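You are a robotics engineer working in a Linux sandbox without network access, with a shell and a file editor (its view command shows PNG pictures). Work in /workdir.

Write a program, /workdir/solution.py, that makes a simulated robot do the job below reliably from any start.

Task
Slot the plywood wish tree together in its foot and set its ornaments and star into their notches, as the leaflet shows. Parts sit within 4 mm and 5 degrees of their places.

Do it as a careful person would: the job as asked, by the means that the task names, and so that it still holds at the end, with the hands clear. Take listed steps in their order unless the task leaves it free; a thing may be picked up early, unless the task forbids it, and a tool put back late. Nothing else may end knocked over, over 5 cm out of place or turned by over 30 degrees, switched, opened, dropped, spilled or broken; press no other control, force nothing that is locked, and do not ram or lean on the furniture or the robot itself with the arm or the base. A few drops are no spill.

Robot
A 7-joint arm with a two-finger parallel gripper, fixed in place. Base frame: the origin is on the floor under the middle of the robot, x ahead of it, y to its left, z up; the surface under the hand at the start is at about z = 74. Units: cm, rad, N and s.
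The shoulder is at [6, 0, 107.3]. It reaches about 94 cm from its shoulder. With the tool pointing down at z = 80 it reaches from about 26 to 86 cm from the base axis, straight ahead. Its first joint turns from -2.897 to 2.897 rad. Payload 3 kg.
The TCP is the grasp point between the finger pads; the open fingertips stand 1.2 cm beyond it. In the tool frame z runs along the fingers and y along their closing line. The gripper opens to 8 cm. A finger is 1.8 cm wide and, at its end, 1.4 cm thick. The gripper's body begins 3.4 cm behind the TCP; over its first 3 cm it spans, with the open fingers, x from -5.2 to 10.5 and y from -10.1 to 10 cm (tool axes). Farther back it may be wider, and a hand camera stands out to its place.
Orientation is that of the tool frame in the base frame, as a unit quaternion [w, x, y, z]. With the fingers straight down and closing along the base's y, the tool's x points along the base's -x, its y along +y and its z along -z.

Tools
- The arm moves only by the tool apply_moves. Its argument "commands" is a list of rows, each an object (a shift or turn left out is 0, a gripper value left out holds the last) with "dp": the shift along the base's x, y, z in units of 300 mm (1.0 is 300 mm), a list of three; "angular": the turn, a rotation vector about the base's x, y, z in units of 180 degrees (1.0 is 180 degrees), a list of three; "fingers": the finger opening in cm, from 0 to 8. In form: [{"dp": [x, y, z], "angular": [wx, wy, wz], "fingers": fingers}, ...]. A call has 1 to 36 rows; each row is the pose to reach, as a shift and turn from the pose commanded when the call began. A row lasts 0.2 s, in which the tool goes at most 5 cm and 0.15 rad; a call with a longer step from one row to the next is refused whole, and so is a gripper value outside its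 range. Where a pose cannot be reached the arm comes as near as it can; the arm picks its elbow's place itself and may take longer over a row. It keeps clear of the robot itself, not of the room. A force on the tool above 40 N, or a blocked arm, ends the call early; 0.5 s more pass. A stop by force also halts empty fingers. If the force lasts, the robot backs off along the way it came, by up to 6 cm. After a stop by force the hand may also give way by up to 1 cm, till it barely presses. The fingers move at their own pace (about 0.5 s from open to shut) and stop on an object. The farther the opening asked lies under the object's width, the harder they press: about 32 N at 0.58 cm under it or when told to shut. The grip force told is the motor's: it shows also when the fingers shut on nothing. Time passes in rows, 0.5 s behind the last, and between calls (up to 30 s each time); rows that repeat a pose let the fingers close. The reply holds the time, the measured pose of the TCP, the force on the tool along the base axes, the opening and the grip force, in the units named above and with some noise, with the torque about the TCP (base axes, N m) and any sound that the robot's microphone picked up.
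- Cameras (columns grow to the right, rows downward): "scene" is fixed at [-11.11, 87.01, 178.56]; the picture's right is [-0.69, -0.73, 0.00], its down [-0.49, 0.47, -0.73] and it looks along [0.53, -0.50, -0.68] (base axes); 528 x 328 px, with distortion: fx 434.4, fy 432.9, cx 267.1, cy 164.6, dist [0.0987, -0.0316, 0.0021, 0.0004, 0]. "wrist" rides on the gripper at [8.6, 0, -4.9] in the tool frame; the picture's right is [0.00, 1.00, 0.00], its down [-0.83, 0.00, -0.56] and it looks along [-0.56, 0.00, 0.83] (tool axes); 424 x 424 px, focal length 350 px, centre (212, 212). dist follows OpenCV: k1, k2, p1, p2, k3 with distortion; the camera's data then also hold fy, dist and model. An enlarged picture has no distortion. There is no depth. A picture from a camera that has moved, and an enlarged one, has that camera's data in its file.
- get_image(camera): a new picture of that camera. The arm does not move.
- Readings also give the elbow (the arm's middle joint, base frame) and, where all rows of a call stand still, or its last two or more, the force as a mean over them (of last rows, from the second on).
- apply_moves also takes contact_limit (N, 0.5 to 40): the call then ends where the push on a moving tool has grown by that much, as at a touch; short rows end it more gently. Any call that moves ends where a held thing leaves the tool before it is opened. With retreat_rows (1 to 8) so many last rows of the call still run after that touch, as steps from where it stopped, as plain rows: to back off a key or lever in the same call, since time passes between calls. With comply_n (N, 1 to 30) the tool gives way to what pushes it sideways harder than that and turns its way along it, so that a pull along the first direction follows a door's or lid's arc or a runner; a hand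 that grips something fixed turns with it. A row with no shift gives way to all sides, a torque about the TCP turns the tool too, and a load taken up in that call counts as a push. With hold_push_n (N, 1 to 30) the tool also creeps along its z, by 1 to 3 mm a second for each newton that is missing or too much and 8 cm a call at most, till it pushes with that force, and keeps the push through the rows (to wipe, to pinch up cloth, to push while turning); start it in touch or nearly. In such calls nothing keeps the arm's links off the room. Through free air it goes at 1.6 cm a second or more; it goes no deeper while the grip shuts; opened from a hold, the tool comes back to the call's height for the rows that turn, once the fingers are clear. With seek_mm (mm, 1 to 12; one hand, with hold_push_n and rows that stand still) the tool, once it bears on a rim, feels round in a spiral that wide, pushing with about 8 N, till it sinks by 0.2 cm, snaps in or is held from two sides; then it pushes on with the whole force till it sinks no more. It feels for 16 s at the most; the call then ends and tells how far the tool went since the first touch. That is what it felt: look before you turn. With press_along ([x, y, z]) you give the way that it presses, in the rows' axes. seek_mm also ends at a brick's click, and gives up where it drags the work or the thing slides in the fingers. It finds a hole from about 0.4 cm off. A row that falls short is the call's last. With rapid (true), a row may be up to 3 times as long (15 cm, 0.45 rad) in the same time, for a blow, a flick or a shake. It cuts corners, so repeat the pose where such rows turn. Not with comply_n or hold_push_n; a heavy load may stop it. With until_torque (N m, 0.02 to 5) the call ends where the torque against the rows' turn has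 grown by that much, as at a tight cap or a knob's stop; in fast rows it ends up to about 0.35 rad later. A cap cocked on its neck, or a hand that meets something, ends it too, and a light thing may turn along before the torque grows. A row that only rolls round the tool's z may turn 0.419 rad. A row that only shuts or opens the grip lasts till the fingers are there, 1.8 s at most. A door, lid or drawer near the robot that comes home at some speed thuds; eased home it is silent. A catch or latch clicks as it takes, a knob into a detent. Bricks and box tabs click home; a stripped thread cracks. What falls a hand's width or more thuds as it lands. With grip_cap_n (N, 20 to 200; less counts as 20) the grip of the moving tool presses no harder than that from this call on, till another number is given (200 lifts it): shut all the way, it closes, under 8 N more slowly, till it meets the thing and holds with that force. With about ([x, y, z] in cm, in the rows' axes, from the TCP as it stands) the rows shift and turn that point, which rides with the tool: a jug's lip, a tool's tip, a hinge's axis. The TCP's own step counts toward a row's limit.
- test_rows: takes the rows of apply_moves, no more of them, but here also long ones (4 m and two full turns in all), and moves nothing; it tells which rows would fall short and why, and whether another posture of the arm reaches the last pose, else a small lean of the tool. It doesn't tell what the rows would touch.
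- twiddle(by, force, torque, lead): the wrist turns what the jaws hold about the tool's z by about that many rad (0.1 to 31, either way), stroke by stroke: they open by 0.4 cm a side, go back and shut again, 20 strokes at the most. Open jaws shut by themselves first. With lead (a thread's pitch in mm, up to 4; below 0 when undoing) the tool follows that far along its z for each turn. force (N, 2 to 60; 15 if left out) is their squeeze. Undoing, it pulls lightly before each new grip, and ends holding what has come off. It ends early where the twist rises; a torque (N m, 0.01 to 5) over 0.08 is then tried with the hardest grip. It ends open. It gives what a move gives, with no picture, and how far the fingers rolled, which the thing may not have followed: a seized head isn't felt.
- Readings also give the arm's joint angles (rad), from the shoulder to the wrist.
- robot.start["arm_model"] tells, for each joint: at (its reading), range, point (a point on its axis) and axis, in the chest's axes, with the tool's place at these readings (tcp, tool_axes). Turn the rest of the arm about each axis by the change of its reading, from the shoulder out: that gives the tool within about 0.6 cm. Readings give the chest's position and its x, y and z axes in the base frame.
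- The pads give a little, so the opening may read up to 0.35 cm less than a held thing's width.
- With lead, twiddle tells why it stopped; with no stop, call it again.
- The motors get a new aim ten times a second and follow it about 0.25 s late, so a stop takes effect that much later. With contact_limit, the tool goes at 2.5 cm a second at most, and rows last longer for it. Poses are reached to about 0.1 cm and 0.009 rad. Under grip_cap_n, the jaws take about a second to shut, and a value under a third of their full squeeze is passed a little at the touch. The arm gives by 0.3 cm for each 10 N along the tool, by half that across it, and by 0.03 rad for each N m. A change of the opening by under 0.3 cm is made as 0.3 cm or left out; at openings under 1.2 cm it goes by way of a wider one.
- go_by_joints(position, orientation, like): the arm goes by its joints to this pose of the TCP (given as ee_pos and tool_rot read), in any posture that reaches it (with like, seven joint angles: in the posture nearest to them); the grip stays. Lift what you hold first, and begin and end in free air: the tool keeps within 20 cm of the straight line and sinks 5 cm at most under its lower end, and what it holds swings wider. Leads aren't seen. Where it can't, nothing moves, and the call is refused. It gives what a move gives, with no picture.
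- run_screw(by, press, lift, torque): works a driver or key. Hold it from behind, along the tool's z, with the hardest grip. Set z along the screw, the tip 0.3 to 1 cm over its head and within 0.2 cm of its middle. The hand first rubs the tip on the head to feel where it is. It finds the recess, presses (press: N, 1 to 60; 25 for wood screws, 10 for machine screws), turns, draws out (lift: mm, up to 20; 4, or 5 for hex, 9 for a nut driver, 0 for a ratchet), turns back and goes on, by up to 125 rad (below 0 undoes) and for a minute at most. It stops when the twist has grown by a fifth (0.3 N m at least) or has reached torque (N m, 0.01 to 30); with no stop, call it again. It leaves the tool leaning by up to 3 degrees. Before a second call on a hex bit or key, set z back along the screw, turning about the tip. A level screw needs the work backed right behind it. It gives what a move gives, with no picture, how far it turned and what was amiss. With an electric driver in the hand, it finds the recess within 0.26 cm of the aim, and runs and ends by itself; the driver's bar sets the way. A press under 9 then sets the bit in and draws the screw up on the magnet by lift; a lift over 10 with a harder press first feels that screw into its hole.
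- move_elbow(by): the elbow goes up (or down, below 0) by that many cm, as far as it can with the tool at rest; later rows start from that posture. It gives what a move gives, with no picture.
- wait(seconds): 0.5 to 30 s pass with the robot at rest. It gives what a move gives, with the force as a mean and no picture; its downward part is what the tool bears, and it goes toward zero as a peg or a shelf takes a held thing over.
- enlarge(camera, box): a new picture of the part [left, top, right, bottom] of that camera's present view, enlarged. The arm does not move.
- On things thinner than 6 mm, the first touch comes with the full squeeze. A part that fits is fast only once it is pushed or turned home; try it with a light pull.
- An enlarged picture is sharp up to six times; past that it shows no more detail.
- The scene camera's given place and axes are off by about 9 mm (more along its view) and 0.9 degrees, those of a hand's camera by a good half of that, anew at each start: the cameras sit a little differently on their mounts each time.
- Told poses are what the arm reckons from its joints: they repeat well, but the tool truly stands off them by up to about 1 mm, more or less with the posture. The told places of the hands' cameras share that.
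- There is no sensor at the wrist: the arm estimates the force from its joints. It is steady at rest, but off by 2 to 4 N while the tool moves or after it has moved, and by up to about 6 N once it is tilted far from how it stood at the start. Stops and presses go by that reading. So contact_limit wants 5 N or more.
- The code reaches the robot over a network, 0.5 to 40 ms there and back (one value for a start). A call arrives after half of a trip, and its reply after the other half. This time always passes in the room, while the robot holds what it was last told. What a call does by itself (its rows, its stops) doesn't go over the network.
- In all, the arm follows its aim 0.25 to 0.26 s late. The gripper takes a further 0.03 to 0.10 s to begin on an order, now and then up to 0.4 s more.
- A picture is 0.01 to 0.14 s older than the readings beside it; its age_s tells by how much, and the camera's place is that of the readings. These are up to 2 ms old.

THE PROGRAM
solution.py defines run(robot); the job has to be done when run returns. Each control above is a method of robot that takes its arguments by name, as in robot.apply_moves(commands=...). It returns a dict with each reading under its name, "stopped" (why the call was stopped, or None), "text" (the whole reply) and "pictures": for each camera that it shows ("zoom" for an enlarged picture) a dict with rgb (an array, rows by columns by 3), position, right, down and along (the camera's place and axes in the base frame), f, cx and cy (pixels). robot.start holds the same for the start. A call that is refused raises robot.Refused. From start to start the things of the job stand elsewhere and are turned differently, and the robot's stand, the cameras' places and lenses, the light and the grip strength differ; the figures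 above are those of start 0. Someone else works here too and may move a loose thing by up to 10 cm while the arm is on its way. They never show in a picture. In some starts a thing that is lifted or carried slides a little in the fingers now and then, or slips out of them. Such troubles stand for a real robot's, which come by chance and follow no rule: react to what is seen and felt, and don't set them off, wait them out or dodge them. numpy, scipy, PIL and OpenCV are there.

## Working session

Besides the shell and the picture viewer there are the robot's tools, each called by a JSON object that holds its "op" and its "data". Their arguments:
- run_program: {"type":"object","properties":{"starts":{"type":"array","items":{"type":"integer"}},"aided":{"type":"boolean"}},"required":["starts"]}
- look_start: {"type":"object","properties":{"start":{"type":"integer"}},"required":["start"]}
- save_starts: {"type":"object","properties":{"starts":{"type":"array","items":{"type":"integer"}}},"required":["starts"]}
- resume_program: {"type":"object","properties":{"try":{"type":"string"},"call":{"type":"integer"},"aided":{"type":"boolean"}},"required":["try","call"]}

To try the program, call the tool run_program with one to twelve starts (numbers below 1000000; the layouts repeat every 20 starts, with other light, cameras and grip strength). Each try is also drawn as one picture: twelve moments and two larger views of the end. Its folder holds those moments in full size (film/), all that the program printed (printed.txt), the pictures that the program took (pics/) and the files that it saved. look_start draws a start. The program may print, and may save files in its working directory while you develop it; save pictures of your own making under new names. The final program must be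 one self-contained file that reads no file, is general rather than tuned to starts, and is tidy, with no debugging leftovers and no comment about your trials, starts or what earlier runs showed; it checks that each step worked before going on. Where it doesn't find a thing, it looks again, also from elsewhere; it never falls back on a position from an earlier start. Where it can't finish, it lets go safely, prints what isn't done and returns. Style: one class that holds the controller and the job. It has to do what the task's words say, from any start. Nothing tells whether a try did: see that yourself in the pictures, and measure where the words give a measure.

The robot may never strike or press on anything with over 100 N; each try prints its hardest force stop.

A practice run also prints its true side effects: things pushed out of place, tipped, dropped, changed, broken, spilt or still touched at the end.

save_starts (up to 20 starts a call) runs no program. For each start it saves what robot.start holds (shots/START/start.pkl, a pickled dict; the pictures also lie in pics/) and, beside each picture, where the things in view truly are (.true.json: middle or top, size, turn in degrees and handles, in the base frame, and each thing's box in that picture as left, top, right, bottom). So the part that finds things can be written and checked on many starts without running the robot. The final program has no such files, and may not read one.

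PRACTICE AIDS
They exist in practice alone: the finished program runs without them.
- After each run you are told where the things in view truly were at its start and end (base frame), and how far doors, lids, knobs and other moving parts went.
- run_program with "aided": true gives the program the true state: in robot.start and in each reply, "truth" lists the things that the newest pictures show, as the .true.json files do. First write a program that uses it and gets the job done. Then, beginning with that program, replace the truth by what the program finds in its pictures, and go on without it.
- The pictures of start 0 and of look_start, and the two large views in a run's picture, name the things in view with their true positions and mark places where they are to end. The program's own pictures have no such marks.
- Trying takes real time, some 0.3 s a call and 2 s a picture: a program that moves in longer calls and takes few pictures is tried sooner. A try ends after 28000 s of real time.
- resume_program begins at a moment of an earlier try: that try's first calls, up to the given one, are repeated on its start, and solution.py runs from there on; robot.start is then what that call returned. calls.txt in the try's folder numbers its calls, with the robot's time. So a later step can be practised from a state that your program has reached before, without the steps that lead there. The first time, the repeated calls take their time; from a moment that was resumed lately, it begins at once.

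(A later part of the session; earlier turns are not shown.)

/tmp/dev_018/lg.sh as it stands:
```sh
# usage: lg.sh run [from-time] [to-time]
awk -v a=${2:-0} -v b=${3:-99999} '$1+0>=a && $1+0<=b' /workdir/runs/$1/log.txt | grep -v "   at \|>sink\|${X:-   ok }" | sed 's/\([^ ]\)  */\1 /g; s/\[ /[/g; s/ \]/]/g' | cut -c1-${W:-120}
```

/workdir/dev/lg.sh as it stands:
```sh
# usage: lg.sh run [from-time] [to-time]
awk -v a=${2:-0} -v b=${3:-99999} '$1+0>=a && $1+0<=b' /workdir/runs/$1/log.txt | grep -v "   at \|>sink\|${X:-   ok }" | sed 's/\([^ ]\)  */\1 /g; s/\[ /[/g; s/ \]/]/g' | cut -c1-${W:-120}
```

```bash
cd /workdir; sed -n 1,400p dev/p3_job.py
```

```text
    # ------------------------------------------------------------------ looking about

    def prospect(self, tool):
        """What the camera would see from a pose of the open hand, less the picture itself."""
        start = self.robot.start['pictures']['wrist']
        return SimpleNamespace(rgb=start['rgb'], camera=tool @ self.camera_in_tool, f=start['f'],
                               centre=np.array([start['cx'], start['cy']]), fingers=self.fingers(tool, 8))

    def snap(self, *things, margin=1.5):
        """A wrist picture, enlarged to show the things."""
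        if things:
            lens = self.prospect(self.tool())
            size = len(lens.rgb)
            points = np.vstack([apply(thing.pose, thing.shape.cloud[::7]) for thing in things])
            pixels = np.clip(self.project(lens, points), 0, size)
            distance = np.linalg.norm(points - lens.camera[:3, 3], axis=1).mean()
            side = int(max(np.ptp(pixels, axis=0).max() + 2 * margin * lens.f / distance, size / 5))
            if side < 0.95 * size:
                left, top = np.clip((pixels.min(0) + pixels.max(0) - side) / 2, 0, size - side).astype(int).tolist()
                reply = self.robot.enlarge(camera='wrist', box=[left, top, left + side, top + side])
                return self.make_view(reply['pictures']['zoom'])
        return self.make_view(self.robot.get_image(camera='wrist')['pictures']['wrist'])

    def viewpoint(self, point, heading, pitch, distance):
        """The pose of the hand from which the camera looks at the point; a pitch of 0 is straight down."""
        axes = turn('z', heading) @ turn('y', CAMERA_PITCH - pitch) @ DOWNWARD
        camera = axes @ self.camera_in_tool
        return shifted(axes, point - distance * camera[:3, 2] - camera[:3, 3])

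    def look_from(self, tools):
        """Takes the empty hand to the first of the poses that is free, and opens it out of the camera's way."""
        tool = next((tool for tool in tools if self.feasible([tool], 8, least=2.5)), None)
        if tool is None:
            raise RuntimeError('found no place to look from')
        self.travel(tool)
        if self.opening < 8:
            self.set_fingers(8)

    def look_at(self, point, heading, pitch, distance):
        """Brings the camera to look at the point, from as near the wanted side as is free."""
        toward_front = np.sign(wrap(self.azimuth(point) - heading))
        changes = sorted(product((0, 0.25, 0.5, 0.9), (0, 0.2, -0.2, -0.4, -0.6), (0, 6, 14)),
                         key=lambda change: np.abs(change) @ (4, 3, 0.1))
        self.look_from(self.viewpoint(point, heading + toward_front * swing, pitch - steeper, distance + farther)
                       for swing, steeper, farther in changes)

    def look_at_face(self, part, avoid=()):
        """Brings the camera to where most of the part's face shows, but not to where the views were taken."""
        middle, shape = middle_of(part), part.shape
        rim = shape.rim[thin_out(len(shape.rim), 40)]

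        def merit(tool):
            view = self.prospect(tool)
            sight = view.camera[:3, 3] - middle
            frontal = sight @ part.pose[:3, 2] / np.linalg.norm(sight)
            points = apply(part.pose, np.c_[rim, np.full(len(rim), np.sign(frontal) * shape.half)])
            tried = any(np.linalg.norm((view.camera - old.camera)[:3, 3]) < 13 for old in avoid)
            effort = np.linalg.norm(sight) / 3 + np.linalg.norm(self.stance(tool)[3:] - self.stance(self.aim)[3:])
            return self.visible(view, points, part).mean() * min(abs(frontal), 0.6) - 0.025 * effort - tried

        self.look_from(sorted((self.viewpoint(middle, heading, pitch, distance + shape.radius)
                               for heading, pitch, distance
                               in product(np.arange(16) * np.pi / 8, (0.3, 0.6, 0.85, 1.1), (20, 28))),
                              key=merit, reverse=True))

    def facing(self, direction, point):
        """The heading along or against the direction that looks away from the robot at the point."""
        ahead = self.azimuth(point) + 0.15
        return ahead + wrap(2 * (bearing(direction) - ahead)) / 2

    def lookouts(self, middle):
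        """Pictures of the table from high up, ever farther to both sides of an azimuth."""
        for azimuth in middle + 0.5 * np.array([0, 1, -1, 2, -2, 3, -3, 4, -4]):
            if abs(azimuth) < 2.1:
                place = self.perch(azimuth, azimuth)
                if self.aim[2, 3] < place[2, 3] - 1 and not self.things:
                    self.move(shifted(self.aim, UP * (place - self.aim)[2, 3]), pace=4)
                self.look_from([place])
                view = self.snap()
                if self.table_tint is None:
                    codes = colour_code(view.rgb).reshape(-1, 3)
                    self.table_tint = np.median(codes[(codes > (0.06, 0.06, 4.2)).all(1), :2], axis=0)
                yield view

    def looks_round(self, spot):
        """Pictures of a spot from above, taken from three sides."""
        for swing in (0, 0.9, -0.9):
            self.look_at(np.append(spot[:2], self.table), self.azimuth(spot) + swing, 0.45, 42)
            yield self.snap()

    def of_kind(self, *kinds):
        return [thing for thing in self.things if thing.kind in kinds]

    def forget(self, *things):
        self.things = [thing for thing in self.things if not among(thing, things)]

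    def wanted(self, kind):
        """How many parts of the kind are not accounted for."""
        return sum(seat.kind == kind for seat in self.seats) - len(self.of_kind(kind))

    def best_match(self, kind, views, resting, near=None, least=0.65):
        matches = [self.detect(kind, view, resting, near or (self.shoulder, 100)) for view in views]
        return max((m for m in matches if m and m.quality > least), key=lambda m: m.quality, default=None)

    def measure_foot(self, foot, view):
        """Fits the foot, taking care that its long slot is not mistaken for the short one."""
        trials = [new_thing('foot', foot.pose @ turn('z', angle)) for angle in (0, np.pi / 2)]
        self.forget(foot)
        for trial in trials:
            self.fit([trial], [view], FREE, reach=1.5)
            trial.quality = self.fit([trial], [view], FREE, reach=0.3)
        self.things.append(foot)
        return max(trials, key=lambda trial: trial.quality)

    def calibrate(self, foot):
        """Looks at the foot from several sides to place both it and the camera exactly."""
        sightings = []
        for swing, pitch, distance in ((0, 0.6, 28), (0.8, 0.8, 28), (0, 0.1, 28), (-0.7, 0.8, 28), (0, 1.1, 26)):
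            self.look_at(foot.pose[:3, 3] + UP, self.azimuth(foot.pose[:3, 3]) + swing, pitch, distance)
            view = self.snap(foot, margin=2.5)
            seen = self.measure_foot(foot, view)
            if seen.quality < 0.7:
                return False
            if sightings and seen.pose[:3, 0] @ foot.pose[:3, 0] < 0:
                seen.pose = seen.pose @ turn('z', np.pi)
            foot.pose = seen.pose
            sightings.append((view.camera, inverse(self.eye(view)) @ seen.pose))
        return self.solve_camera(foot, sightings) < 2

    def add_part(self, part):
        """Notes a part, and the holder under it if it is a panel that stands upright."""
        self.things.append(part)
        if part.kind in PANELS and part.pose[2, 1] > 0.98:
            place = pose((*part.pose[:2, 3], self.table + 1.2)) @ turn('z', bearing(part.pose[:3, 0]))
            self.forget(*(holder for holder in self.of_kind('holder')
                          if np.linalg.norm((holder.pose - place)[:3, 3]) < 7))
            part.stand = new_thing('holder', place)
            self.things.append(part.stand)

    def examine(self, hint):
        """Looks closely at what may be a part, from two sides, and notes the part if it is one."""
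        middle, normal, radius = middle_of(hint), hint.pose[:3, 2], hint.shape.radius
        heading, pitch = (self.facing(normal, middle), 0.8) if abs(normal[2]) < 0.5 else (self.azimuth(middle), 0.4)
        views = []
        self.things.append(hint)
        try:
            for swing in (0.45, -0.45):
                self.look_at(middle, heading + swing, pitch, 17 + 1.7 * radius)
                views.append(self.snap(hint, margin=3))
        finally:
            self.forget(hint)
        trials = [hint, *filter(None, (self.detect(hint.kind, view, FALLEN, (middle, radius + 3)) for view in views))]
        for trial in trials:
            trial.quality = self.fit([trial], views, FREE, reach=0.1 * radius + 0.3)
        part = max(trials, key=lambda trial: trial.quality)
        if part.quality > 0.6:
            heights = apply(part.pose, np.c_[part.shape.outline, np.zeros(len(part.shape.outline))])[:, 2]
            if np.abs(heights - self.table - PLY / 2).max() < 0.35:
                face = FACES[int(part.pose[2, 2] < 0)]
                part.pose = pose((*part.pose[:2, 3], self.table + PLY / 2)) @ turn('z', bearing((part.pose @ face)[:3, 0]))
            self.add_part(part)

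    def read_rack(self, hint):
        """Looks at a rack from its front and notes it and the ornaments that stand in it."""
        middle = hint.pose[:3, 3]
        self.look_at(middle + UP, self.facing(hint.pose[:3, 1], middle), 0.85, 33)
        view = self.snap()
        racks = [self.best_match(kind, [view], FLAT, (middle, 8), least=0.55)
                 for kind in RACK_SLOTS if not self.of_kind(kind)]
        rack = max(filter(None, racks), key=lambda match: match.quality ** 2 * match.shape.radius, default=None)
        if rack:
            self.things.append(rack)
            view = self.snap(rack)
            for x in RACK_SLOTS[rack.kind]:
                trials = [new_thing(kind, rack.pose @ pose((x, 0, -0.1)) @ SIDE_ON)
                          for kind in ORNAMENTS if self.wanted(kind)]
                for trial in trials:
                    trial.quality, trial.stand = self.fit([trial], [view], IN_SLOT, reach=0.4), rack
                self.things += sorted((t for t in trials if t.quality > 0.65), key=lambda t: t.quality)[-1:]

    def find_racks(self, view):
        for kind in RACK_SLOTS:
            hint = not self.of_kind(kind) and self.best_match(kind, [view], FLAT, least=0.65)
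            if hint:
                self.read_rack(hint)

    def follow_stands(self, view):
        """Measures again the racks and holders that the view shows; a rack that has gone is forgotten."""
        for stand in self.of_kind('holder', *RACK_SLOTS):
            group = [stand] + [thing for thing in self.things if thing.stand is stand]
            before = [thing.pose for thing in group]
            edges = self.find_edges(stand, view, 0.1)
            if edges and len(edges[0]) > 200 and self.fit(group, [view], SWUNG, reach=2.0) < 0.55:
                for thing, place in zip(group, before):
                    thing.pose = place
                if stand.kind in RACK_SLOTS and self.fit(group, [view], NUDGED, reach=0.3) < 0.3:
                    self.forget(*group)

    def survey(self):
        """Finds the foot, the leaflet and the parts in their holders and racks."""
        self.things = []
        matches = (self.best_match('foot', [view], FLAT, least=0.7)
                   for view in self.lookouts(self.azimuth(self.aim[:3, 3])))
        foot = next(filter(None, matches), None)
        if foot is None:
            raise RuntimeError('the foot is not to be seen')
        self.things.append(foot)
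        views = self.overview = list(islice(self.lookouts(self.azimuth(foot.pose[:3, 3])), 3))
        self.things += filter(None, [self.best_match('leaflet', views, LEANING, (foot.pose[:3, 3], 45))])
        self.things += filter(None, [self.best_match(kind, views, STANDING, least=0.4) for kind in PANELS])
        if not self.calibrate(foot):
            raise RuntimeError('the foot did not stay where it was seen')
        self.foot = foot
        for thing in self.of_kind('leaflet'):
            self.fit([thing], views, ON_TABLE, reach=1.5)
        for hint in self.of_kind(*PANELS):
            self.forget(hint)
            if self.fit([hint], views, UPRIGHT, reach=1.0) > 0.7:
                self.add_part(hint)
            else:
                self.examine(hint)
        for view in views:
            self.find_racks(view)

    def search_seat(self, seat):
        """Looks whether a missing part has landed in or on a seat."""
        place = self.seat_pose(seat)
        self.look_at_face(new_thing(seat.kind, place))
        trials = [new_thing(seat.kind, shifted(place, height * UP)) for height in np.arange(0, seat.gates[0], 1.4)]
        view = self.snap(*trials, margin=3)
        for trial in trials:
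            trial.quality = self.fit([trial], [view], FREE, reach=1.0)
        part = max(trials, key=lambda trial: trial.quality)
        if part.quality > 0.6:
            self.things.append(part)
            self.judge(seat, part)

    def search(self, kind):
        """Looks for a missing part, first where the last trouble was and then all over the table."""
        spot = self.foot.pose[:3, 3] if self.trouble_spot is None else self.trouble_spot
        for seat in self.seats:
            near = np.linalg.norm((self.seat_pose(seat)[:3, 3] - spot)[:2]) < 4
            if seat.kind == kind and not seat.part and near and self.wanted(kind):
                self.search_seat(seat)
        views = chain(self.looks_round(spot), self.lookouts(self.azimuth(spot)))
        while self.wanted(kind):
            view = next(views, None)
            if view is None:
                raise RuntimeError(f'a {kind} is not to be found')
            self.follow_stands(view)
            self.find_racks(view)
            hint = self.wanted(kind) and self.best_match(kind, [view], FALLEN, least=0.35)
            if hint:
                self.examine(hint)

    # ------------------------------------------------------------------ the tree

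    def tree(self):
        return [self.foot] + [seat.part for seat in self.seats if seat.part]

    def seat_pose(self, seat):
        return self.foot.pose @ seat.offset if seat.on_tree else seat.offset

    def set_tree(self, place):
        self.foot.pose = place
        for seat in self.seats:
            if seat.part:
                seat.part.pose = self.seat_pose(seat)

    def fit_tree(self, views, freedom, reach):
        """Measures where the tree stands; leaves it where it was and gives False if it does not match."""
        before = self.foot.pose
        self.set_tree(pose((*before[:2, 3], self.table + 1.3)) @ turn('z', bearing(before[:3, 0])))
        matched = self.fit(self.tree(), views, freedom, reach=reach) > 0.55
        self.set_tree(self.foot.pose if matched else before)
        return matched

    def inspect(self):
        """Looks at the tree between two branches and measures it."""
        middle = self.foot.pose[:3, 3]
        ahead = self.azimuth(middle) + 0.1
        heading = ahead + wrap(4 * (bearing(self.foot.pose[:3, 0]) + np.pi / 4 - ahead)) / 4
        self.look_at(middle + 7 * UP, heading, 0.9, 31)
        view = self.snap(*self.tree())
        self.tree_in_doubt = not (self.fit_tree([view], SWUNG, 1.5) and self.fit_tree([view], NUDGED, 0.5))
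        if self.tree_in_doubt:
            raise RuntimeError('the tree is not where it was')

    def find_tree(self):
        """Finds the tree again after it may have been moved."""
        spot = self.foot.pose[:3, 3]
        for view in self.looks_round(spot):
            tree = self.tree()
            self.forget(*tree)
            hint = self.best_match('foot', [view], FLAT, (spot, 16), least=0.3)
            self.things += tree
            places = [self.foot.pose] + [hint.pose @ turn('z', k * np.pi / 2) for k in range(4) if hint]
            ranked = []
            for place in places:
                self.set_tree(place)
                quality = self.fit(tree, [view], ON_TABLE, reach=1.5)
                twist = np.linalg.norm(rotation_vector(inverse(places[0]) @ self.foot.pose))
                ranked.append((quality - 0.01 * twist, self.foot.pose))
            quality, place = max(ranked, key=lambda entry: entry[0])
            self.set_tree(place if quality > 0.6 else places[0])
            if quality > 0.6:
                return self.inspect()
        raise RuntimeError('the tree is not to be found')

    def judge(self, seat, part):
        """Counts the seat as filled if the part, as measured, sits well within what is allowed."""
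        place = self.seat_pose(seat)
        off = inverse(place @ FACES[int(place[:3, 0] @ part.pose[:3, 0] < 0)]) @ part.pose
        distance = np.linalg.norm(apply(off, part.shape.centre) - part.shape.centre)
        seat.checked = distance < 0.4 and np.linalg.norm(rotation_vector(off)) < np.radians(3.5)
        seat.part = part if seat.checked else None
        if seat.checked:
            part.pose = place
        return seat.checked

    def check_seat(self, seat):
        """Makes sure that a part sits in its seat, looking from a second side if it seems not to."""
        part, views, seen = seat.part, [], None
        for _ in range(2):
            seat.part, part.pose = part, self.seat_pose(seat)
            self.look_at_face(part, avoid=views)
            views.append(self.snap(*self.tree()))
            self.tree_in_doubt = not self.fit_tree(views[-1:], NUDGED, 0.8)
            if self.tree_in_doubt:
                raise RuntimeError('the tree is not where it was')
            if self.fit([part], [self.snap(part)], IN_SEAT, reach=0.6) > 0.6:
                seen = part.pose
                if self.judge(seat, part):
                    return
        seat.part = None
        if seen is None:
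            self.mislay(part)
        else:
            part.pose = seen
        raise RuntimeError(f'the {part.kind} does not sit in its place')

    def doubt_tree(self):
        self.tree_in_doubt = True
        for seat in self.seats:
            seat.checked = False

    def turn_path(self, angle, shift):
        """Motions of the tree that turn it about its middle; it slides easily only while it turns."""
        middle = self.foot.pose[:3, 3]
        count = int(abs(angle) / 0.06) + 4
        angles = angle * (1 - np.cos(np.arange(1, count + 1) * np.pi / count)) / 2
        return [pose(middle + shift * min(1, 3.5 * abs(a) / (np.linalg.norm(shift) + 1e-9))) @ turn('z', a)
                @ pose(-middle) for a in angles]

    def roomy_shifts(self, angle):
        """The shifts with which the tree turns past its neighbours, those with the most room first."""
        tree = self.tree()
        others = [thing for thing in self.things if not among(thing, tree)]
        cloud = np.vstack([apply(thing.pose, thing.shape.cloud[::3]) for thing in tree])
        cloud = cloud[np.linalg.norm(cloud[:, :2] - self.foot.pose[:2, 3], axis=1) > 6.5]
        rooms = np.array([min(0.8, *(self.gap(apply(motion, cloud), np.zeros(len(cloud)), others)
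                                     for motion in self.turn_path(angle, shift)[1::3])) for shift in SHIFTS])
        return [SHIFTS[k] for k in np.argsort(0.05 * np.linalg.norm(SHIFTS, axis=1) - rooms)
                if rooms[k] > min(0.2, rooms.max() - 0.15)]

    def turning_hold(self, path):
        """A hold on the tree's top with which the hand can follow the path, or None."""
        handle = self.tree()[:3][-1]
        for tilt, face in product((0, 10, -10), FACES):
            grip = turning_grip(handle.shape.outline[:, 1].max(), tilt)
            tools = [motion @ handle.pose @ face @ grip.tool for motion in [np.eye(4)] + path]
            headings = [self.stance(tool)[6] for tool in tools]
            poses = [tools[0] @ pose((0, 0, -4)), tools[-1] @ pose((0, 0, -4))] + tools[::5]
            if np.abs(np.diff(headings)).max() < 1 and self.feasible(poses, grip.opening, [handle]):
                return handle, grip, face
        return None

    def turn_tree(self, angle, shift):
        """Turns the tree on the table; gives False if the hand cannot do so."""
        hold = self.turning_hold(self.turn_path(angle, shift))
        if hold is None:
            return False
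        handle, grip, face = hold
        self.doubt_tree()
        self.approach(handle, grip, face)
        self.close_on(handle, grip)
        start, before = self.aim, self.foot.pose
        try:
            self.follow([motion @ start for motion in self.turn_path(angle, shift)])
        finally:
            self.set_tree(self.aim @ inverse(start) @ before)
            self.let_go(grip)
        self.inspect()
        return True

    # ------------------------------------------------------------------ choosing

    def feasible(self, tools, opening, spared=(), least=0.2):
        return (all(self.clearance(tool, opening, spared) > least for tool in tools)
```

```bash
cd /workdir; sed -n 401,800p dev/p3_job.py
```

```text
                and all(self.posture(tool) is not None for tool in tools))

    def room_to_take(self, part, grip, face, spared):
        """Whether the open hand can come down round the part and lift it."""
        tool = part.pose @ face @ grip.tool
        poses = tool, tool @ pose((0, 0, -2)), tool @ pose((0, 0, -4)), shifted(tool, 2.5 * UP)
        return tool[2, 2] < -0.45 and self.feasible(poses, grip.opening, spared, -0.1)

    def tries(self, tool):
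        """How often a part has been taken with the hand in much this pose; a second time means trouble."""
        return sum(np.abs(tool - tried)[:3, :3].max() < 0.1 and np.linalg.norm((tool - tried)[:3, 3]) < 1.5
                   for tried in self.tried_grips)

    def holds(self, parts):
        """The ways to take one of the parts if the tree is out of the way, the best first.

        Each is the part, the grip, and the side that the hand comes from.
        """
        found = []
        for part in parts:
            upright, spared = part.pose[2, 1], [part] + self.tree()
            for (rank, grip), face in product(enumerate(GRIPS[part.kind]), FACES):
                suited = upright < 0.94 if grip.shallow else upright > 0.5
                if suited and self.room_to_take(part, grip, face @ grip.rock, spared):
                    tool = part.pose @ face @ grip.rock @ grip.tool
                    tight = not grip.shallow and self.clearance(tool, grip.opening, spared) < 0.08
                    cost = 20 * tight + rank + self.awkwardness(tool) + 30 * self.tries(tool)
                    found.append((cost, part, grip, face @ grip.rock))
        return [hold[1:] for hold in sorted(found, key=lambda hold: hold[0])]

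    def rescue_grips(self, part):
        """Holds from above on a part that lies anyhow, the best first; they only serve to move it."""
        inner = np.c_[part.shape.inner, np.zeros(len(part.shape.inner))]
        highest = inner[apply(part.pose, inner)[:, 2].argmax()]
        pinches = [((x, y, 0), turn('z', np.radians(spin))[:3, 0], width) for x, y, spin, width in PINCHES[part.kind]]
        pinches.append((0.8 * highest + 0.2 * part.shape.centre, UP, PLY))
        pads = (0, 0), (0, 0.55), (0, -0.55), (0.45, 0.65), (-0.45, -0.65)
        found = []
        for (rank, (middle, line, width)), sign, share, (lean, aside) in product(
                enumerate(pinches), (1, -1), (1, 0.5, 0), pads):
            line = sign * part.pose[:3, :3] @ line
            slope = np.arcsin(np.clip(line[2], -1, 1))
            skew = abs(slope) * (1 - share)
            axes = turn('z', bearing(line) - np.pi / 2) @ turn('x', slope * share) @ turn('y', lean) @ DOWNWARD
            tool = shifted(axes, apply(part.pose, middle)) @ pose((aside, 0, width / 2 * np.sin(skew) - 1.02))
            cost = rank / 2 + 2 * skew + abs(lean) + abs(aside) + 0.3 * self.awkwardness(tool)
            if skew < 0.5:
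                found.append((cost + 3 * self.tries(tool), new_grip(inverse(part.pose) @ tool, width, min(8, width + 1), shallow=True)))
        return (grip for _, grip in sorted(found, key=lambda entry: entry[0])
                if self.room_to_take(part, grip, FACES[0], ()))

    def way_in(self, seat, part, tool_on_part, opening):
        """The seat's pose, turned to the side from which a part so held can be set in, or None."""
        ways = []
        for face in FACES:
            place = self.seat_pose(seat) @ face
            tool = place @ tool_on_part
            poses = tool, shifted(tool, seat.gates[0] * UP), tool @ pose((0, 0, -4))
            if self.feasible(poses, opening, [part], 0.3 if seat.on_tree and not self.held else 0.0):
                ways.append((self.awkwardness(tool), place))
        return min(ways, key=lambda way: way[0])[1] if ways else None

    def choices(self, seats, holds):
        """For each seat that can be filled as the tree stands: the seat, the part and its hold."""
        for seat in seats:
            ways = {}
            for part, grip, face in holds:
                if part.kind == seat.kind:
                    if id(grip) not in ways:
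                        ways[id(grip)] = self.way_in(seat, part, grip.tool, grip.opening)
                    if ways[id(grip)] is not None and self.room_to_take(part, grip, face, [part]):
                        yield seat, part, grip, face
                        break

    def count_choices(self, seats, holds, angle, shift):
        """How many of the seats could be filled if the tree were turned and shifted."""
        before = self.foot.pose
        self.set_tree(self.turn_path(angle, shift)[-1] @ before)
        count = len(list(self.choices(seats, holds)))
        self.set_tree(before)
        return count

    def turns(self, seats, holds):
        """Angles and shifts of the tree that bring some of the seats within reach, the best first."""
        angles = np.arange(-12, 13) * np.pi / 12
        counts = [self.count_choices(seats, holds, angle, SHIFTS[0]) for angle in angles]
        steady = np.min([counts, counts[-2:-1] + counts[:-1], counts[1:] + counts[1:2]], axis=0)
        ranked = np.argsort(0.3 * np.abs(angles) - counts - steady)
        for k in chain((k for k in ranked if counts[k]), (k for k in ranked if not counts[k])):
            for shift in self.roomy_shifts(angles[k])[:4 if counts[k] else None] if angles[k] else ():
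                if self.count_choices(seats, holds, angles[k], shift) >= max(1, steady[k]):
                    yield angles[k], shift

    def is_bare_table(self, points):
        """Whether a picture of the survey showed plain table under all the points."""
        bare = np.zeros(len(points), bool)
        for view in self.overview:
            table = (np.abs(self.codes(view)[..., :2]).max(-1) < 0.09).astype(np.float32)
            bare |= sample(table, self.project(view, points)[None])[0] > 0.5
        return bare.mean() > 0.9

    def lying_places(self):
        """Poses of the hand that lay the held part down, as flat as can be, where it is easy to take again."""
        part, normal = self.held, self.in_hand[:3, 2]
        others = [thing for thing in self.things if thing is not part]
        slanted = next(grip for grip in GRIPS[part.kind] if grip.shallow)
        laid = turn('y', np.clip(-np.arctan(normal[0] / (normal[2] + 1e-9)), -0.9, 0.9)) @ DOWNWARD
        points, padding = self.hand_points(self.reading['width'], part)
        middle = apply(laid @ self.in_hand, part.shape.centre)
        laid = shifted(laid, (-middle[0], -middle[1], -(apply(laid, points)[:, 2] - padding).min()))
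        laid = turn('z', np.pi - bearing((laid @ self.in_hand)[:3, 1])) @ laid
        flat = pose((0, 0, PLY / 2)) @ turn('z', np.pi / 2) @ pose(-part.shape.centre)
        spots = [np.append(self.shoulder[:2], self.table) + radius * turn('z', self.azimuth(middle_of(part)) + swing)[:3, 0]
                 for radius, swing in product(range(32, 72, 4), np.arange(-12, 13) / 10)]
        for spot in sorted(spots, key=lambda spot: np.linalg.norm(spot - middle_of(part))):
            for swing in (0, 0.7, -0.7, 1.4, -1.4):
                frame = pose(spot) @ turn('z', self.azimuth(spot) + swing)
                cloud = apply(frame @ flat, part.shape.cloud[::5])
                tools = frame @ laid, frame @ flat @ slanted.tool
                if (self.gap(cloud, np.zeros(len(cloud)), others) > 2.0 and self.is_bare_table(cloud)
                        and self.feasible([tool @ pose((0, 0, back)) for tool in tools for back in (-0.5, -4)],
                                          slanted.opening + 0.5, [part], 0.0)):
                    yield tools[0]

    # ------------------------------------------------------------------ handling

    def mislay(self, part):
        """Gives up what is known of a part's place, so that it is searched for."""
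        self.forget(part)
        self.trouble_spot = middle_of(part)

    def lose(self, part):
        self.held = None
        self.mislay(part)
        raise RuntimeError(f'the {part.kind} slipped out of the fingers')

    def locate(self, part, freedom):
        """Measures a part that is about to be taken; its rack or holder is taken to have moved with it."""
        view, before = self.snap(part), part.pose
        group = [thing for thing in self.things if part.stand and among(part.stand, (thing, thing.stand))]
        if self.in_sight(part, view) and self.fit([part], [view], freedom, reach=1.0) < 0.55:
            self.mislay(part)
            self.forget(*group)
            raise RuntimeError(f'the {part.kind} is not where it was')
        if np.linalg.norm((part.pose - before)[:2, 3]) > 0.5:
            for thing in group:
                if thing is not part:
                    thing.pose = part.pose @ inverse(before) @ thing.pose

    def approach(self, part, grip, face):
        """Stops short of the part, measures it from there and puts the open fingers round it."""
        for _ in range(3):
            tool = part.pose @ face @ grip.tool
            self.opening = float(grip.opening)
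            self.travel(tool @ pose((0, 0, -4)), then=[tool, shifted(tool, 2.5 * UP)])
            if among(part, self.tree()):
                if not self.fit_tree([self.snap()], NUDGED, 0.6):
                    raise RuntimeError('the tree is not where it was')
            else:
                self.locate(part, LYING if grip.shallow else UPRIGHT)
            off = inverse(tool) @ part.pose @ face @ grip.tool
            if np.linalg.norm(off[:3, 3]) < 0.6 and np.linalg.norm(rotation_vector(off)) < 0.08:
                break
        tool = tool @ off
        self.move(tool @ pose((0, 0, -3)))
        self.move(tool @ pose((0, 0, -1.2)), rest=2)
        tool = shifted(tool, (self.aim - self.tool())[:3, 3] * (1, 1, 0))
        if grip.shallow:
            self.move(shifted(tool, -0.3 * UP), pace=0.5, rest=2)
            tool = shifted(self.aim, UP * ((self.tool() - self.aim)[2, 3] + 0.06))
        self.move(tool, pace=0.5)

    def close_on(self, part, grip):
        self.set_fingers(0)
        if self.reading['width'] < 0.4 or abs(self.reading['width'] - grip.width) > 0.45 + grip.shallow:
            self.let_go(grip)
            if not among(part, self.tree()):
                self.mislay(part)
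            raise RuntimeError(f'the fingers did not close on the {part.kind} as they should')

    def let_go(self, grip):
        self.held = None
        self.set_fingers(min(8, max(grip.opening, self.reading['width'] + 0.8)))
        self.move(self.aim @ pose((0, 0, -4)))

    def pick(self, part, grip, face):
        self.tried_grips.append(part.pose @ face @ grip.tool)
        self.approach(part, grip, face)
        if part.stand:
            self.homes[part.kind] = part.pose
        self.close_on(part, grip)
        part.pose, part.stand = part.pose @ face, None
        self.held, self.grip, self.in_hand = part, grip, inverse(self.tool()) @ part.pose
        self.move(shifted(self.aim, 2.5 * UP), pace=0.6, rest=2)
        self.measure_held()

    def measure_held(self):
        """Measures how the part sits in the fingers, where it may have slid or swung.

        Gives the view, or None if the part is not made out in it.
        """
        part = self.held
        view = self.snap(part, margin=0.8)

        def best_of(view, places, freedom, reach):
            trials = [new_thing(part.kind, place) for place in places]
            for trial in trials:
                trial.quality = self.fit([trial], [view], freedom, view.tool[:3, :3], reach)
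            return max(trials, key=lambda trial: trial.quality)

        self.forget(part)
        best = best_of(view, [view.tool @ self.in_hand], IN_HAND, 0.2)
        if best.quality < 0.75:
            wide = self.snap(part, margin=4)
            places = [shifted(wide.tool @ turn('y', swing) @ turn('x', roll), -drop * UP) @ self.in_hand
                      for drop, swing, roll in product((0, 1, 2), (0, 0.3, -0.3, 0.6), (0, 0.25, -0.25))]
            slid = best_of(view, [best_of(wide, places, SLID, 0.8).pose], IN_HAND, 0.2)
            best = slid if slid.quality > best.quality + 0.12 else best
        self.things.append(part)
        if best.quality < 0.5:
            return None
        part.pose, self.in_hand = best.pose, inverse(view.tool) @ best.pose
        return view

    def line_up(self, seat):
        """Measures the held part and the tree below it; gives the seat's pose, facing as the part does."""
        views = [self.measure_held()]
        if views[0] is None:
            raise RuntimeError(f'the {seat.kind} is not seen in the fingers')
        if seat.on_tree:
            views.append(self.snap(self.foot))
            if not self.fit_tree(views, NUDGED, 0.5) and self.in_sight(self.foot, views[1]):
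                raise RuntimeError('the tree is not where it was')
        place = self.seat_pose(seat)
        return place @ FACES[int(place[:3, 0] @ self.held.pose[:3, 0] < 0)]

    def sink(self, place, top, bottom):
        """Lowers the held part over the place in short steps till it meets something.

        Gives its pose over the place while it was free, and whether it met anything.
        """
        tool, lags, free = place @ inverse(self.in_hand), [], []
        for height in [top, top - 0.5, *np.arange(top - 0.95, bottom - 0.1, -0.25)]:
            self.move(shifted(tool, height * UP), pace=0.5, rest=2)
            lags.append(self.held.pose[2, 3] - height)
            if lags[-1] - np.median(lags[:-1] or lags) > 0.17:
                return np.median(free[-4:], axis=0), True
            free.append(inverse(place) @ self.held.pose)
            if len(lags) == 2:
                off = (self.held.pose - place)[:3, 3] * (1, 1, 0)
                twist = rotation_vector(self.held.pose @ inverse(place))[2]
                tool = pose(place[:3, 3] - off) @ turn('z', -0.7 * twist) @ pose(-place[:3, 3]) @ tool
                free = [np.eye(4)]
        return free[-1], False

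    def enter(self, seat, top, bottom):
        """Takes the held part through one gate, trying next to where it was blocked before."""
        narrow = bottom == 0 and (seat.kind in PANELS or not seat.on_tree)
        play = np.array([0.2, 0.035 if narrow else 0.1])
        offsets = np.array(list(product(np.arange(-4, 5) * 0.1, np.arange(-20, 21) * 0.02)))
        chances = 1 / (1 + ((offsets / 0.1) ** 2).sum(1)) ** 2
        for _ in range(16 if narrow else 8):
            place, width = self.line_up(seat), self.reading['width']
            x, z = offsets[chances.argmax()]
            free, met = self.sink(place @ pose((x, 0, z)), top, bottom)
            tried = free[[0, 2], 3] + (x, z)
            pushed = (inverse(place) @ self.held.pose)[2, 3] - tried[1]
            if abs(self.reading['width'] - width) > 0.08 or not met and bottom == 0:
                self.measure_held()
            height = (self.held.pose - place)[2, 3]
            if height < 0.45 if bottom == 0 else not met:
                return height
            chances *= 1 - 0.8 * np.exp(-(((offsets - tried) / play) ** 4).sum(1))
            if not narrow:  # A notch's bevel pushes the part toward the notch.
                chances *= np.where(pushed * (offsets[:, 1] - tried[1]) > 0, 1 + 20 * abs(pushed), 1)
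            self.move(shifted(self.aim, (top + 0.2 - height) * UP), pace=0.5, rest=2)
        raise RuntimeError(f'the {self.held.kind} does not go in')

    def insert(self, seat):
        """Carries the held part to a seat, sets it in and lets go; on failure it is drawn out again."""
        part = self.held
        for _ in range(3):
            place = self.way_in(seat, part, inverse(self.in_hand), self.grip.opening)
            if place is None:
                raise RuntimeError(f'the {part.kind} cannot be set in as it is held')
            tool = place @ inverse(self.in_hand)
            self.travel(shifted(tool, (seat.gates[0] + 0.3) * UP), then=[tool])
            if np.abs(self.line_up(seat) @ inverse(self.in_hand) - tool)[:3, 3].max() < 0.4:
                break
        try:
            for top, below in zip(seat.gates, seat.gates[1:]):
                height = self.enter(seat, top, top - 2.0)
                self.move(shifted(self.aim, (below + 0.2 - height) * UP), pace=0.6, rest=2)
            self.enter(seat, seat.gates[-1], 0.0)
        except RuntimeError:
            if self.held:
                self.move(shifted(self.aim, (seat.gates[0] + 0.3 - (part.pose - place)[2, 3]) * UP), pace=0.6)
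            raise
        self.move(shifted(self.aim, (self.tool() - self.aim)[2, 3] * UP))
        self.let_go(self.grip)
        part.pose = self.seat_pose(seat)

    def put_down(self):
        """Puts the held part back in its slot or, if it cannot stand as it is held, lays it on the table."""
        part = self.held
        if part.kind in self.homes and not self.grip.shallow:
            home = SimpleNamespace(kind=part.kind, offset=self.homes.pop(part.kind), gates=(2.9,), on_tree=False)
            if self.way_in(home, part, inverse(self.in_hand), self.grip.opening) is not None:
                return self.insert(home)
        tool = next(self.lying_places(), None)
        if tool is None:
            raise RuntimeError(f'there is no place to put the {part.kind} down')
        self.travel(shifted(tool, 2.5 * UP), then=[tool])
        self.sink(tool @ self.in_hand, 2.0, -0.3)
        self.let_go(self.grip)
        self.mislay(part)

    # ------------------------------------------------------------------ the job

    def fill(self, seat):
        """Sets the held part into its seat on the tree and checks it."""
        part = self.held
        try:
            self.insert(seat)
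        except RuntimeError:
            self.doubt_tree()
            raise
        seat.part, seat.checked = part, False
        self.check_seat(seat)

    def advance(self):
        """Does the next thing that the job needs."""
        if self.foot is None:
            return self.survey()
        if self.held:
            return self.put_down()
        if self.tree_in_doubt:
            return self.find_tree()
        step = next((step for step in self.steps if not all(seat.part for seat in step)), [])
        seats = [seat for seat in step if not seat.part]
        for seat in self.seats:
            if seat.part and not seat.checked and len(seats) == len(step):
                return self.check_seat(seat)
        for seat in seats:
            if self.wanted(seat.kind):
                return self.search(seat.kind)
        parts = [part for part in self.of_kind(*(seat.kind for seat in seats)) if not among(part, self.tree())]
        holds = self.holds(parts)
        for seat, *hold in self.choices(seats, holds):
            self.pick(*hold)
            return self.fill(seat)
        if holds and len(self.tree()) > 1 and any(self.turn_tree(*way) for way in self.turns(seats, holds)):
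            return None
        for part in parts:
            for grip in self.rescue_grips(part):
                return self.pick(part, grip, FACES[0])
        raise RuntimeError('no part of this step can be taken to its place')

    def attempt(self, action):
        try:
            action()
            return True
        except (RuntimeError, self.robot.Refused) as trouble:
            print(f'setback: {trouble}')
            return False

    def finish(self):
        """Frees the hand, takes it clear and tells how the job stands."""
        for _ in range(3):
            if self.held:
                self.attempt(self.put_down)
        self.attempt(self.rise)
        left = [seat.kind for seat in self.seats if not (seat.part and seat.checked)]
        print('not done: ' + ', '.join(left) if left else 'the tree is finished')

    def run(self):
        most_filled, rounds, setbacks = 0, 0, 0
        while rounds < 25 and setbacks < 6 and not all(seat.part and seat.checked for seat in self.seats):
            rounds += 1
            setbacks += not self.attempt(self.advance)
            if len(self.tree()) > most_filled:
                most_filled, rounds, setbacks = len(self.tree()), 0, 0
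        self.finish()


def run(robot):
    WishTree(robot).run()
```

```bash
cd /workdir; ls runs | tail -5; ls runs/020* | head -30; cat dev/sinks.py; python3 dev/sinks.py 020
```

```text
020_start115
020_start116
020_start117
020_start118
020_start119
runs/020_start101:
calls.txt
film
film.png
log.txt
pics
printed.txt
solution.py
views.pkl

runs/020_start104:
calls.txt
film
film.png
log.txt
pics
printed.txt
solution.py
views.pkl

runs/020_start106:
calls.txt
film
film.png
log.txt
pics
printed.txt
solution.py
views.pkl

import sys,re,glob
for f in sorted(sum((glob.glob(f'/workdir/runs/{p}*/log.txt') for p in sys.argv[1:]),[])):
    out=[]
    for l in open(f):
        t=l.split()
        if t[1]=='>pick': out.append('| '+t[2][:3]+t[3][1:])
        if t[1]=='>put_down': out.append('PD')
        if t[1]=='<sink':
            h=float(t[9]); out.append('.' if abs(h)<.3 or 15.5<h<16.3 or 6.4<h<7 else '%.1f'%h)
    print(f.split('/')[-2][-6:],' '.join(out))
art101 | lig7.5/28 . | dar2.2/-0 . . 1.7 1.7 1.7 1.6 1.6 1.6 . | bel0.8/18 . | bel0.8/18 . | bal4.2/36 . | bal1.0/18 . | par3.4/25 . | par3.4/25 . | sta5.7/10 .
art104 | lig7.5/36 1.7 1.6 1.7 1.7 1.7 1.6 1.6 1.6 1.7 1.7 1.7 1.6 1.6 1.7 1.6 1.7 PD . | lig7.5/50
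art106 | lig7.5/10 . | dar2.2/-0 . . . | bel0.8/18 . | bal4.2/36 . | bal1.0/18 . | bel0.8/18 0.9 . | par3.4/18 . | par3.4/18 . | sta5.7/10 .
art109 | lig7.5/36 1.7 1.7 . | dar2.2/40 . . 1.7 1.7 1.7 1.7 1.7 . | bel0.8/18 . | bal1.0/18 . | bal4.2/36 PD . | bel0.8/18 . | bal4.2/50 . | par3.4/25 . | par3.4/25 . | sta5.7/10 .
art112 | lig7.5/28 1.6 . | dar2.2/10 . . 1.6 1.6 . | bel0.8/18 . | bal1.0/18 . | bel0.8/18 . | bal1.0/18 . | par3.4/25 . | par3.4/25 . | sta5.7/10 .
art113 | lig7.5/10 1.6 1.6 1.7 . | dar2.2/-0 . . 1.6 1.6 1.6 1.6 1.6 1.6 1.6 1.6 1.6 . | bel0.8/18 | bel0.8/18 | bel0.8/18 . | bal1.0/18 . | bal1.0/18 . | par3.4/18 PD 0.8 0.8 0.8 0.8 0.8 0.8 . | par3.4/18 PD 1.1 . | par3.4/18 . | par3.4/25 . | sta5.7/10 .
art114 | lig7.5/36 1.6 . | dar2.2/-0 . . . | bel0.8/18 . | bal1.0/18 . | bel0.8/18 . | bal1.0/18 . | par3.4/25 . | par3.4/25 . | sta5.7/10 .
art115 | lig7.5/28 . | dar2.2/-0 . . 1.6 1.6 . | bel0.8/18 . | bal4.2/36 . | bel0.8/18 . | bal1.0/18 . | par3.4/25 . | par3.4/25 . | sta5.7/10 .
art116 | lig7.5/10 1.6 . | dar2.2/-0 . . . | bel0.8/18 . | bal1.0/18 . | bel0.8/18 . | bal1.0/18 . | par3.4/18 . | par3.4/25 . | sta5.7/10 .
art117 | lig7.5/10 1.6 . | dar2.2/-0 . . 1.6 1.6 1.6 .
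art118 | lig7.5/10 . | dar2.2/-0 . . 1.6 . | bel0.8/18 0.5 0.8 . | bal1.0/18 . | bel0.8/18 | bal1.0/18 . | bel4.5/90 PD . | bel0.8/50 .
art119 | lig7.5/20 1.7 . | dar2.2/-0 . . 1.6 1.6 1.6 . | bel0.8/18 . | bal1.0/18 . | bal4.2/36 . | bel0.8/18 . | par3.4/25 . | par3.4/25 . | sta5.7/10 .
```

```bash
cd /workdir; W=140 sh dev/lg.sh 020_start104 | head -150
```

```text
   0 >survey
   7 detect foot v0 0.98 [41.87 66.13 76.82]
  16 detect leaflet v1 1.00 [60.8 76.16 88.53]
  16 detect leaflet v3 0.52 [61.49 77.49 86.91]
  16 detect light v1 0.73 [28.83 84.32 75.69]
  16 detect light v2 0.79 [29.11 84.36 75.99]
  16 detect dark v1 0.79 [58.13 44.65 75.39]
  16 detect dark v3 0.77 [57.76 45.03 75.12]
  16 >calibrate foot
  23 fit foot v4 1.00 [41.83 66.65 76.29] d0.74 r0.4
  23 fit foot v4 0.91 [41.83 66.65 76.3] d0.74 r0.4
  27 fit foot v5 1.00 [42.23 66.39 76.14] d0.50 r0.4
  27 fit foot v5 0.91 [42.23 66.39 76.14] d0.50 r0.4
  31 fit foot v6 1.00 [41.88 66.77 76.32] d0.55 r0.5
  31 fit foot v6 0.90 [41.88 66.77 76.32] d0.55 r0.5
  34 fit foot v7 1.00 [41.51 66.91 76.17] d0.43 r0.2
  34 fit foot v7 0.91 [41.51 66.91 76.17] d0.43 r0.2
  38 fit foot v8 0.99 [41.58 66.24 75.95] d0.71 r0.3
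  38 fit foot v8 0.90 [41.58 66.24 75.95] d0.71 r0.3
  38 >solve_camera foot 
  38 <solve_camera 0.55
  38 <calibrate 1.0
  38 fit leaflet v1 1.00 [61.19 76.69 87.3] d1.39 r1.3
  38 fit light v1 0.76 [29.19 84.79 74.78] d1.29 r0.6
  38 fit dark v1 0.72 [57.91 44.85 74.66] d0.79 r1.0
  38 detect long_rack v1 0.95 [39.74 33.7 75.51]
  38 >read_rack long_rack
  43 detect long_rack v9 0.73 [40.03 34.05 74.72]
  43 detect short_rack v9 0.65 [41.18 31.12 75.03]
  43 fit bell v10 0.78 [44.09 25.19 74.71] d0.19 r2.0
  43 detect short_rack v1 0.80 [18.01 62.73 75.18]
  43 >read_rack short_rack
  48 detect short_rack v11 0.76 [17.88 63.01 74.73]
  48 fit parcel v12 0.95 [22.85 58.65 74.61] d0.07 r2.3
  48 fit bell v12 0.93 [17.89 62.99 74.59] d0.07 r2.1
  48 fit ball v12 0.94 [12.91 67.24 74.66] d0.08 r2.3
  48 >pick light w7.5/36 
  52 fit light v13 0.98 [29.03 85.19 74.7] d0.43 r0.3
  60 >insert light
  69 fit foot v15 0.00 [42.14 67.03 75.19] d0.00 r0.0
  69 >enter light 2.90 0.00
  69 fit foot v17 0.00 [42.14 67.03 75.19] d0.00 r0.0
  75 <sink x 0.04 z 0.00 yaw 0.004 h 1.67 aim [0. 0.]
  77 fit foot v19 0.00 [42.08 66.98 75.14] d0.09 r0.2
  83 <sink x 0.00 z -0.03 yaw -0.002 h 1.65 aim [0. -0.04]
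  85 fit foot v21 0.00 [42.14 67.03 75.19] d0.00 r0.0
  91 <sink x 0.02 z -0.03 yaw -0.002 h 1.69 aim [0. 0.04]
  93 fit foot v23 0.00 [42.14 67.03 75.19] d0.00 r0.0
  99 <sink x -0.04 z -0.08 yaw -0.002 h 1.66 aim [0. 0.06]
 101 fit foot v25 0.00 [42.14 67.03 75.19] d0.00 r0.0
 107 <sink x 0.02 z -0.03 yaw -0.001 h 1.66 aim [0. 0.06]
 109 fit foot v27 0.00 [42.14 67.03 75.19] d0.00 r0.0
 115 <sink x 0.00 z 0.00 yaw -0.002 h 1.64 aim [0. 0.08]
 117 fit foot v29 0.00 [42.14 67.03 75.19] d0.00 r0.0
 123 <sink x -0.02 z -0.02 yaw -0.001 h 1.62 aim [0. -0.12]
 125 fit foot v31 0.00 [42.07 66.97 75.14] d0.10 r0.1
 131 <sink x 0.04 z 0.02 yaw -0.001 h 1.65 aim [0. 0.12]
 133 fit foot v33 0.00 [42.14 67.03 75.19] d0.00 r0.0
 139 <sink x 0.00 z -0.04 yaw -0.001 h 1.66 aim [0. -0.04]
 141 fit foot v35 0.00 [42.14 67.03 75.19] d0.00 r0.0
 147 <sink x 0.00 z 0.00 yaw -0.001 h 1.67 aim [0. -0.04]
 149 fit foot v37 0.00 [42.14 67.03 75.19] d0.00 r0.0
 155 <sink x 0.06 z 0.02 yaw -0.001 h 1.67 aim [0. 0.08]
 157 fit foot v39 0.00 [42.14 67.03 75.19] d0.00 r0.0
 163 <sink x -0.05 z -0.04 yaw -0.001 h 1.65 aim [0. 0.04]
 165 fit foot v41 0.00 [42.14 67.03 75.19] d0.00 r0.0
 172 <sink x 0.02 z 0.00 yaw -0.001 h 1.59 aim [0. -0.18]
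 174 fit foot v43 0.00 [42.05 66.96 75.14] d0.12 r0.2
 180 <sink x 0.00 z 0.00 yaw -0.002 h 1.67 aim [0. 0.06]
 182 fit foot v45 0.00 [42.14 67.03 75.19] d0.00 r0.0
 188 <sink x 0.04 z -0.04 yaw -0.001 h 1.65 aim [0. 0.18]
 190 fit foot v47 0.00 [42.14 67.03 75.19] d0.00 r0.0
 196 <sink x -0.05 z 0.00 yaw -0.001 h 1.67 aim [0. 0.2]
 198 !! enter the light does not go in
 199 >put_down
 221 <sink x -0.02 z -0.18 yaw -0.001 h -0.17 aim [-28.77 -3.02]
 225 >find_tree
 235 detect foot v49 0.99 [42.09 66.92 75.37]
 238 >search 
 242 detect light v51 0.90 [17.26 52.16 74.48]
 242 >examine light
 249 detect light v52 0.89 [17.32 52.22 74.33]
 249 detect light v53 0.89 [17.23 52.23 74.38]
 249 >pick light w7.5/50 
 268 fit light v55 0.80 [17.36 52.07 74.24] d1.26 r10.6
 268 >insert light
 281 fit light v56 0.26 [41.97 68.52 77.73] d0.74 r5.7
 286 !! insert the light slipped out of the fingers
 286 >find_tree
 293 fit foot v59 0.34 [42.11 66.91 75.32] d0.22 r0.0
 297 fit foot v60 0.38 [42.27 66.96 75.28] d0.27 r0.2
 304 fit foot v61 0.32 [42.08 67.05 75.25] d0.14 r0.3
 304 !! find_tree the tree is not to be found
 304 >find_tree
 308 fit foot v62 0.35 [42.17 66.89 75.34] d0.26 r0.1
 312 fit foot v63 0.37 [42.28 66.91 75.27] d0.28 r0.2
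 318 fit foot v64 0.31 [42.08 67. 75.21] d0.09 r0.4
 318 !! find_tree the tree is not to be found
 318 >find_tree
 322 fit foot v65 0.35 [42.16 66.92 75.32] d0.23 r0.0
 326 fit foot v66 0.37 [42.28 66.95 75.27] d0.28 r0.2
 333 fit foot v67 0.31 [42.05 67.03 75.28] d0.15 r0.2
 333 !! find_tree the tree is not to be found
 333 >find_tree
 337 fit foot v68 0.35 [42.16 66.93 75.32] d0.23 r0.1
 341 fit foot v69 0.38 [42.28 66.93 75.29] d0.29 r0.2
 347 fit foot v70 0.31 [42.03 67.05 75.26] d0.14 r0.2
 347 !! find_tree the tree is not to be found
```

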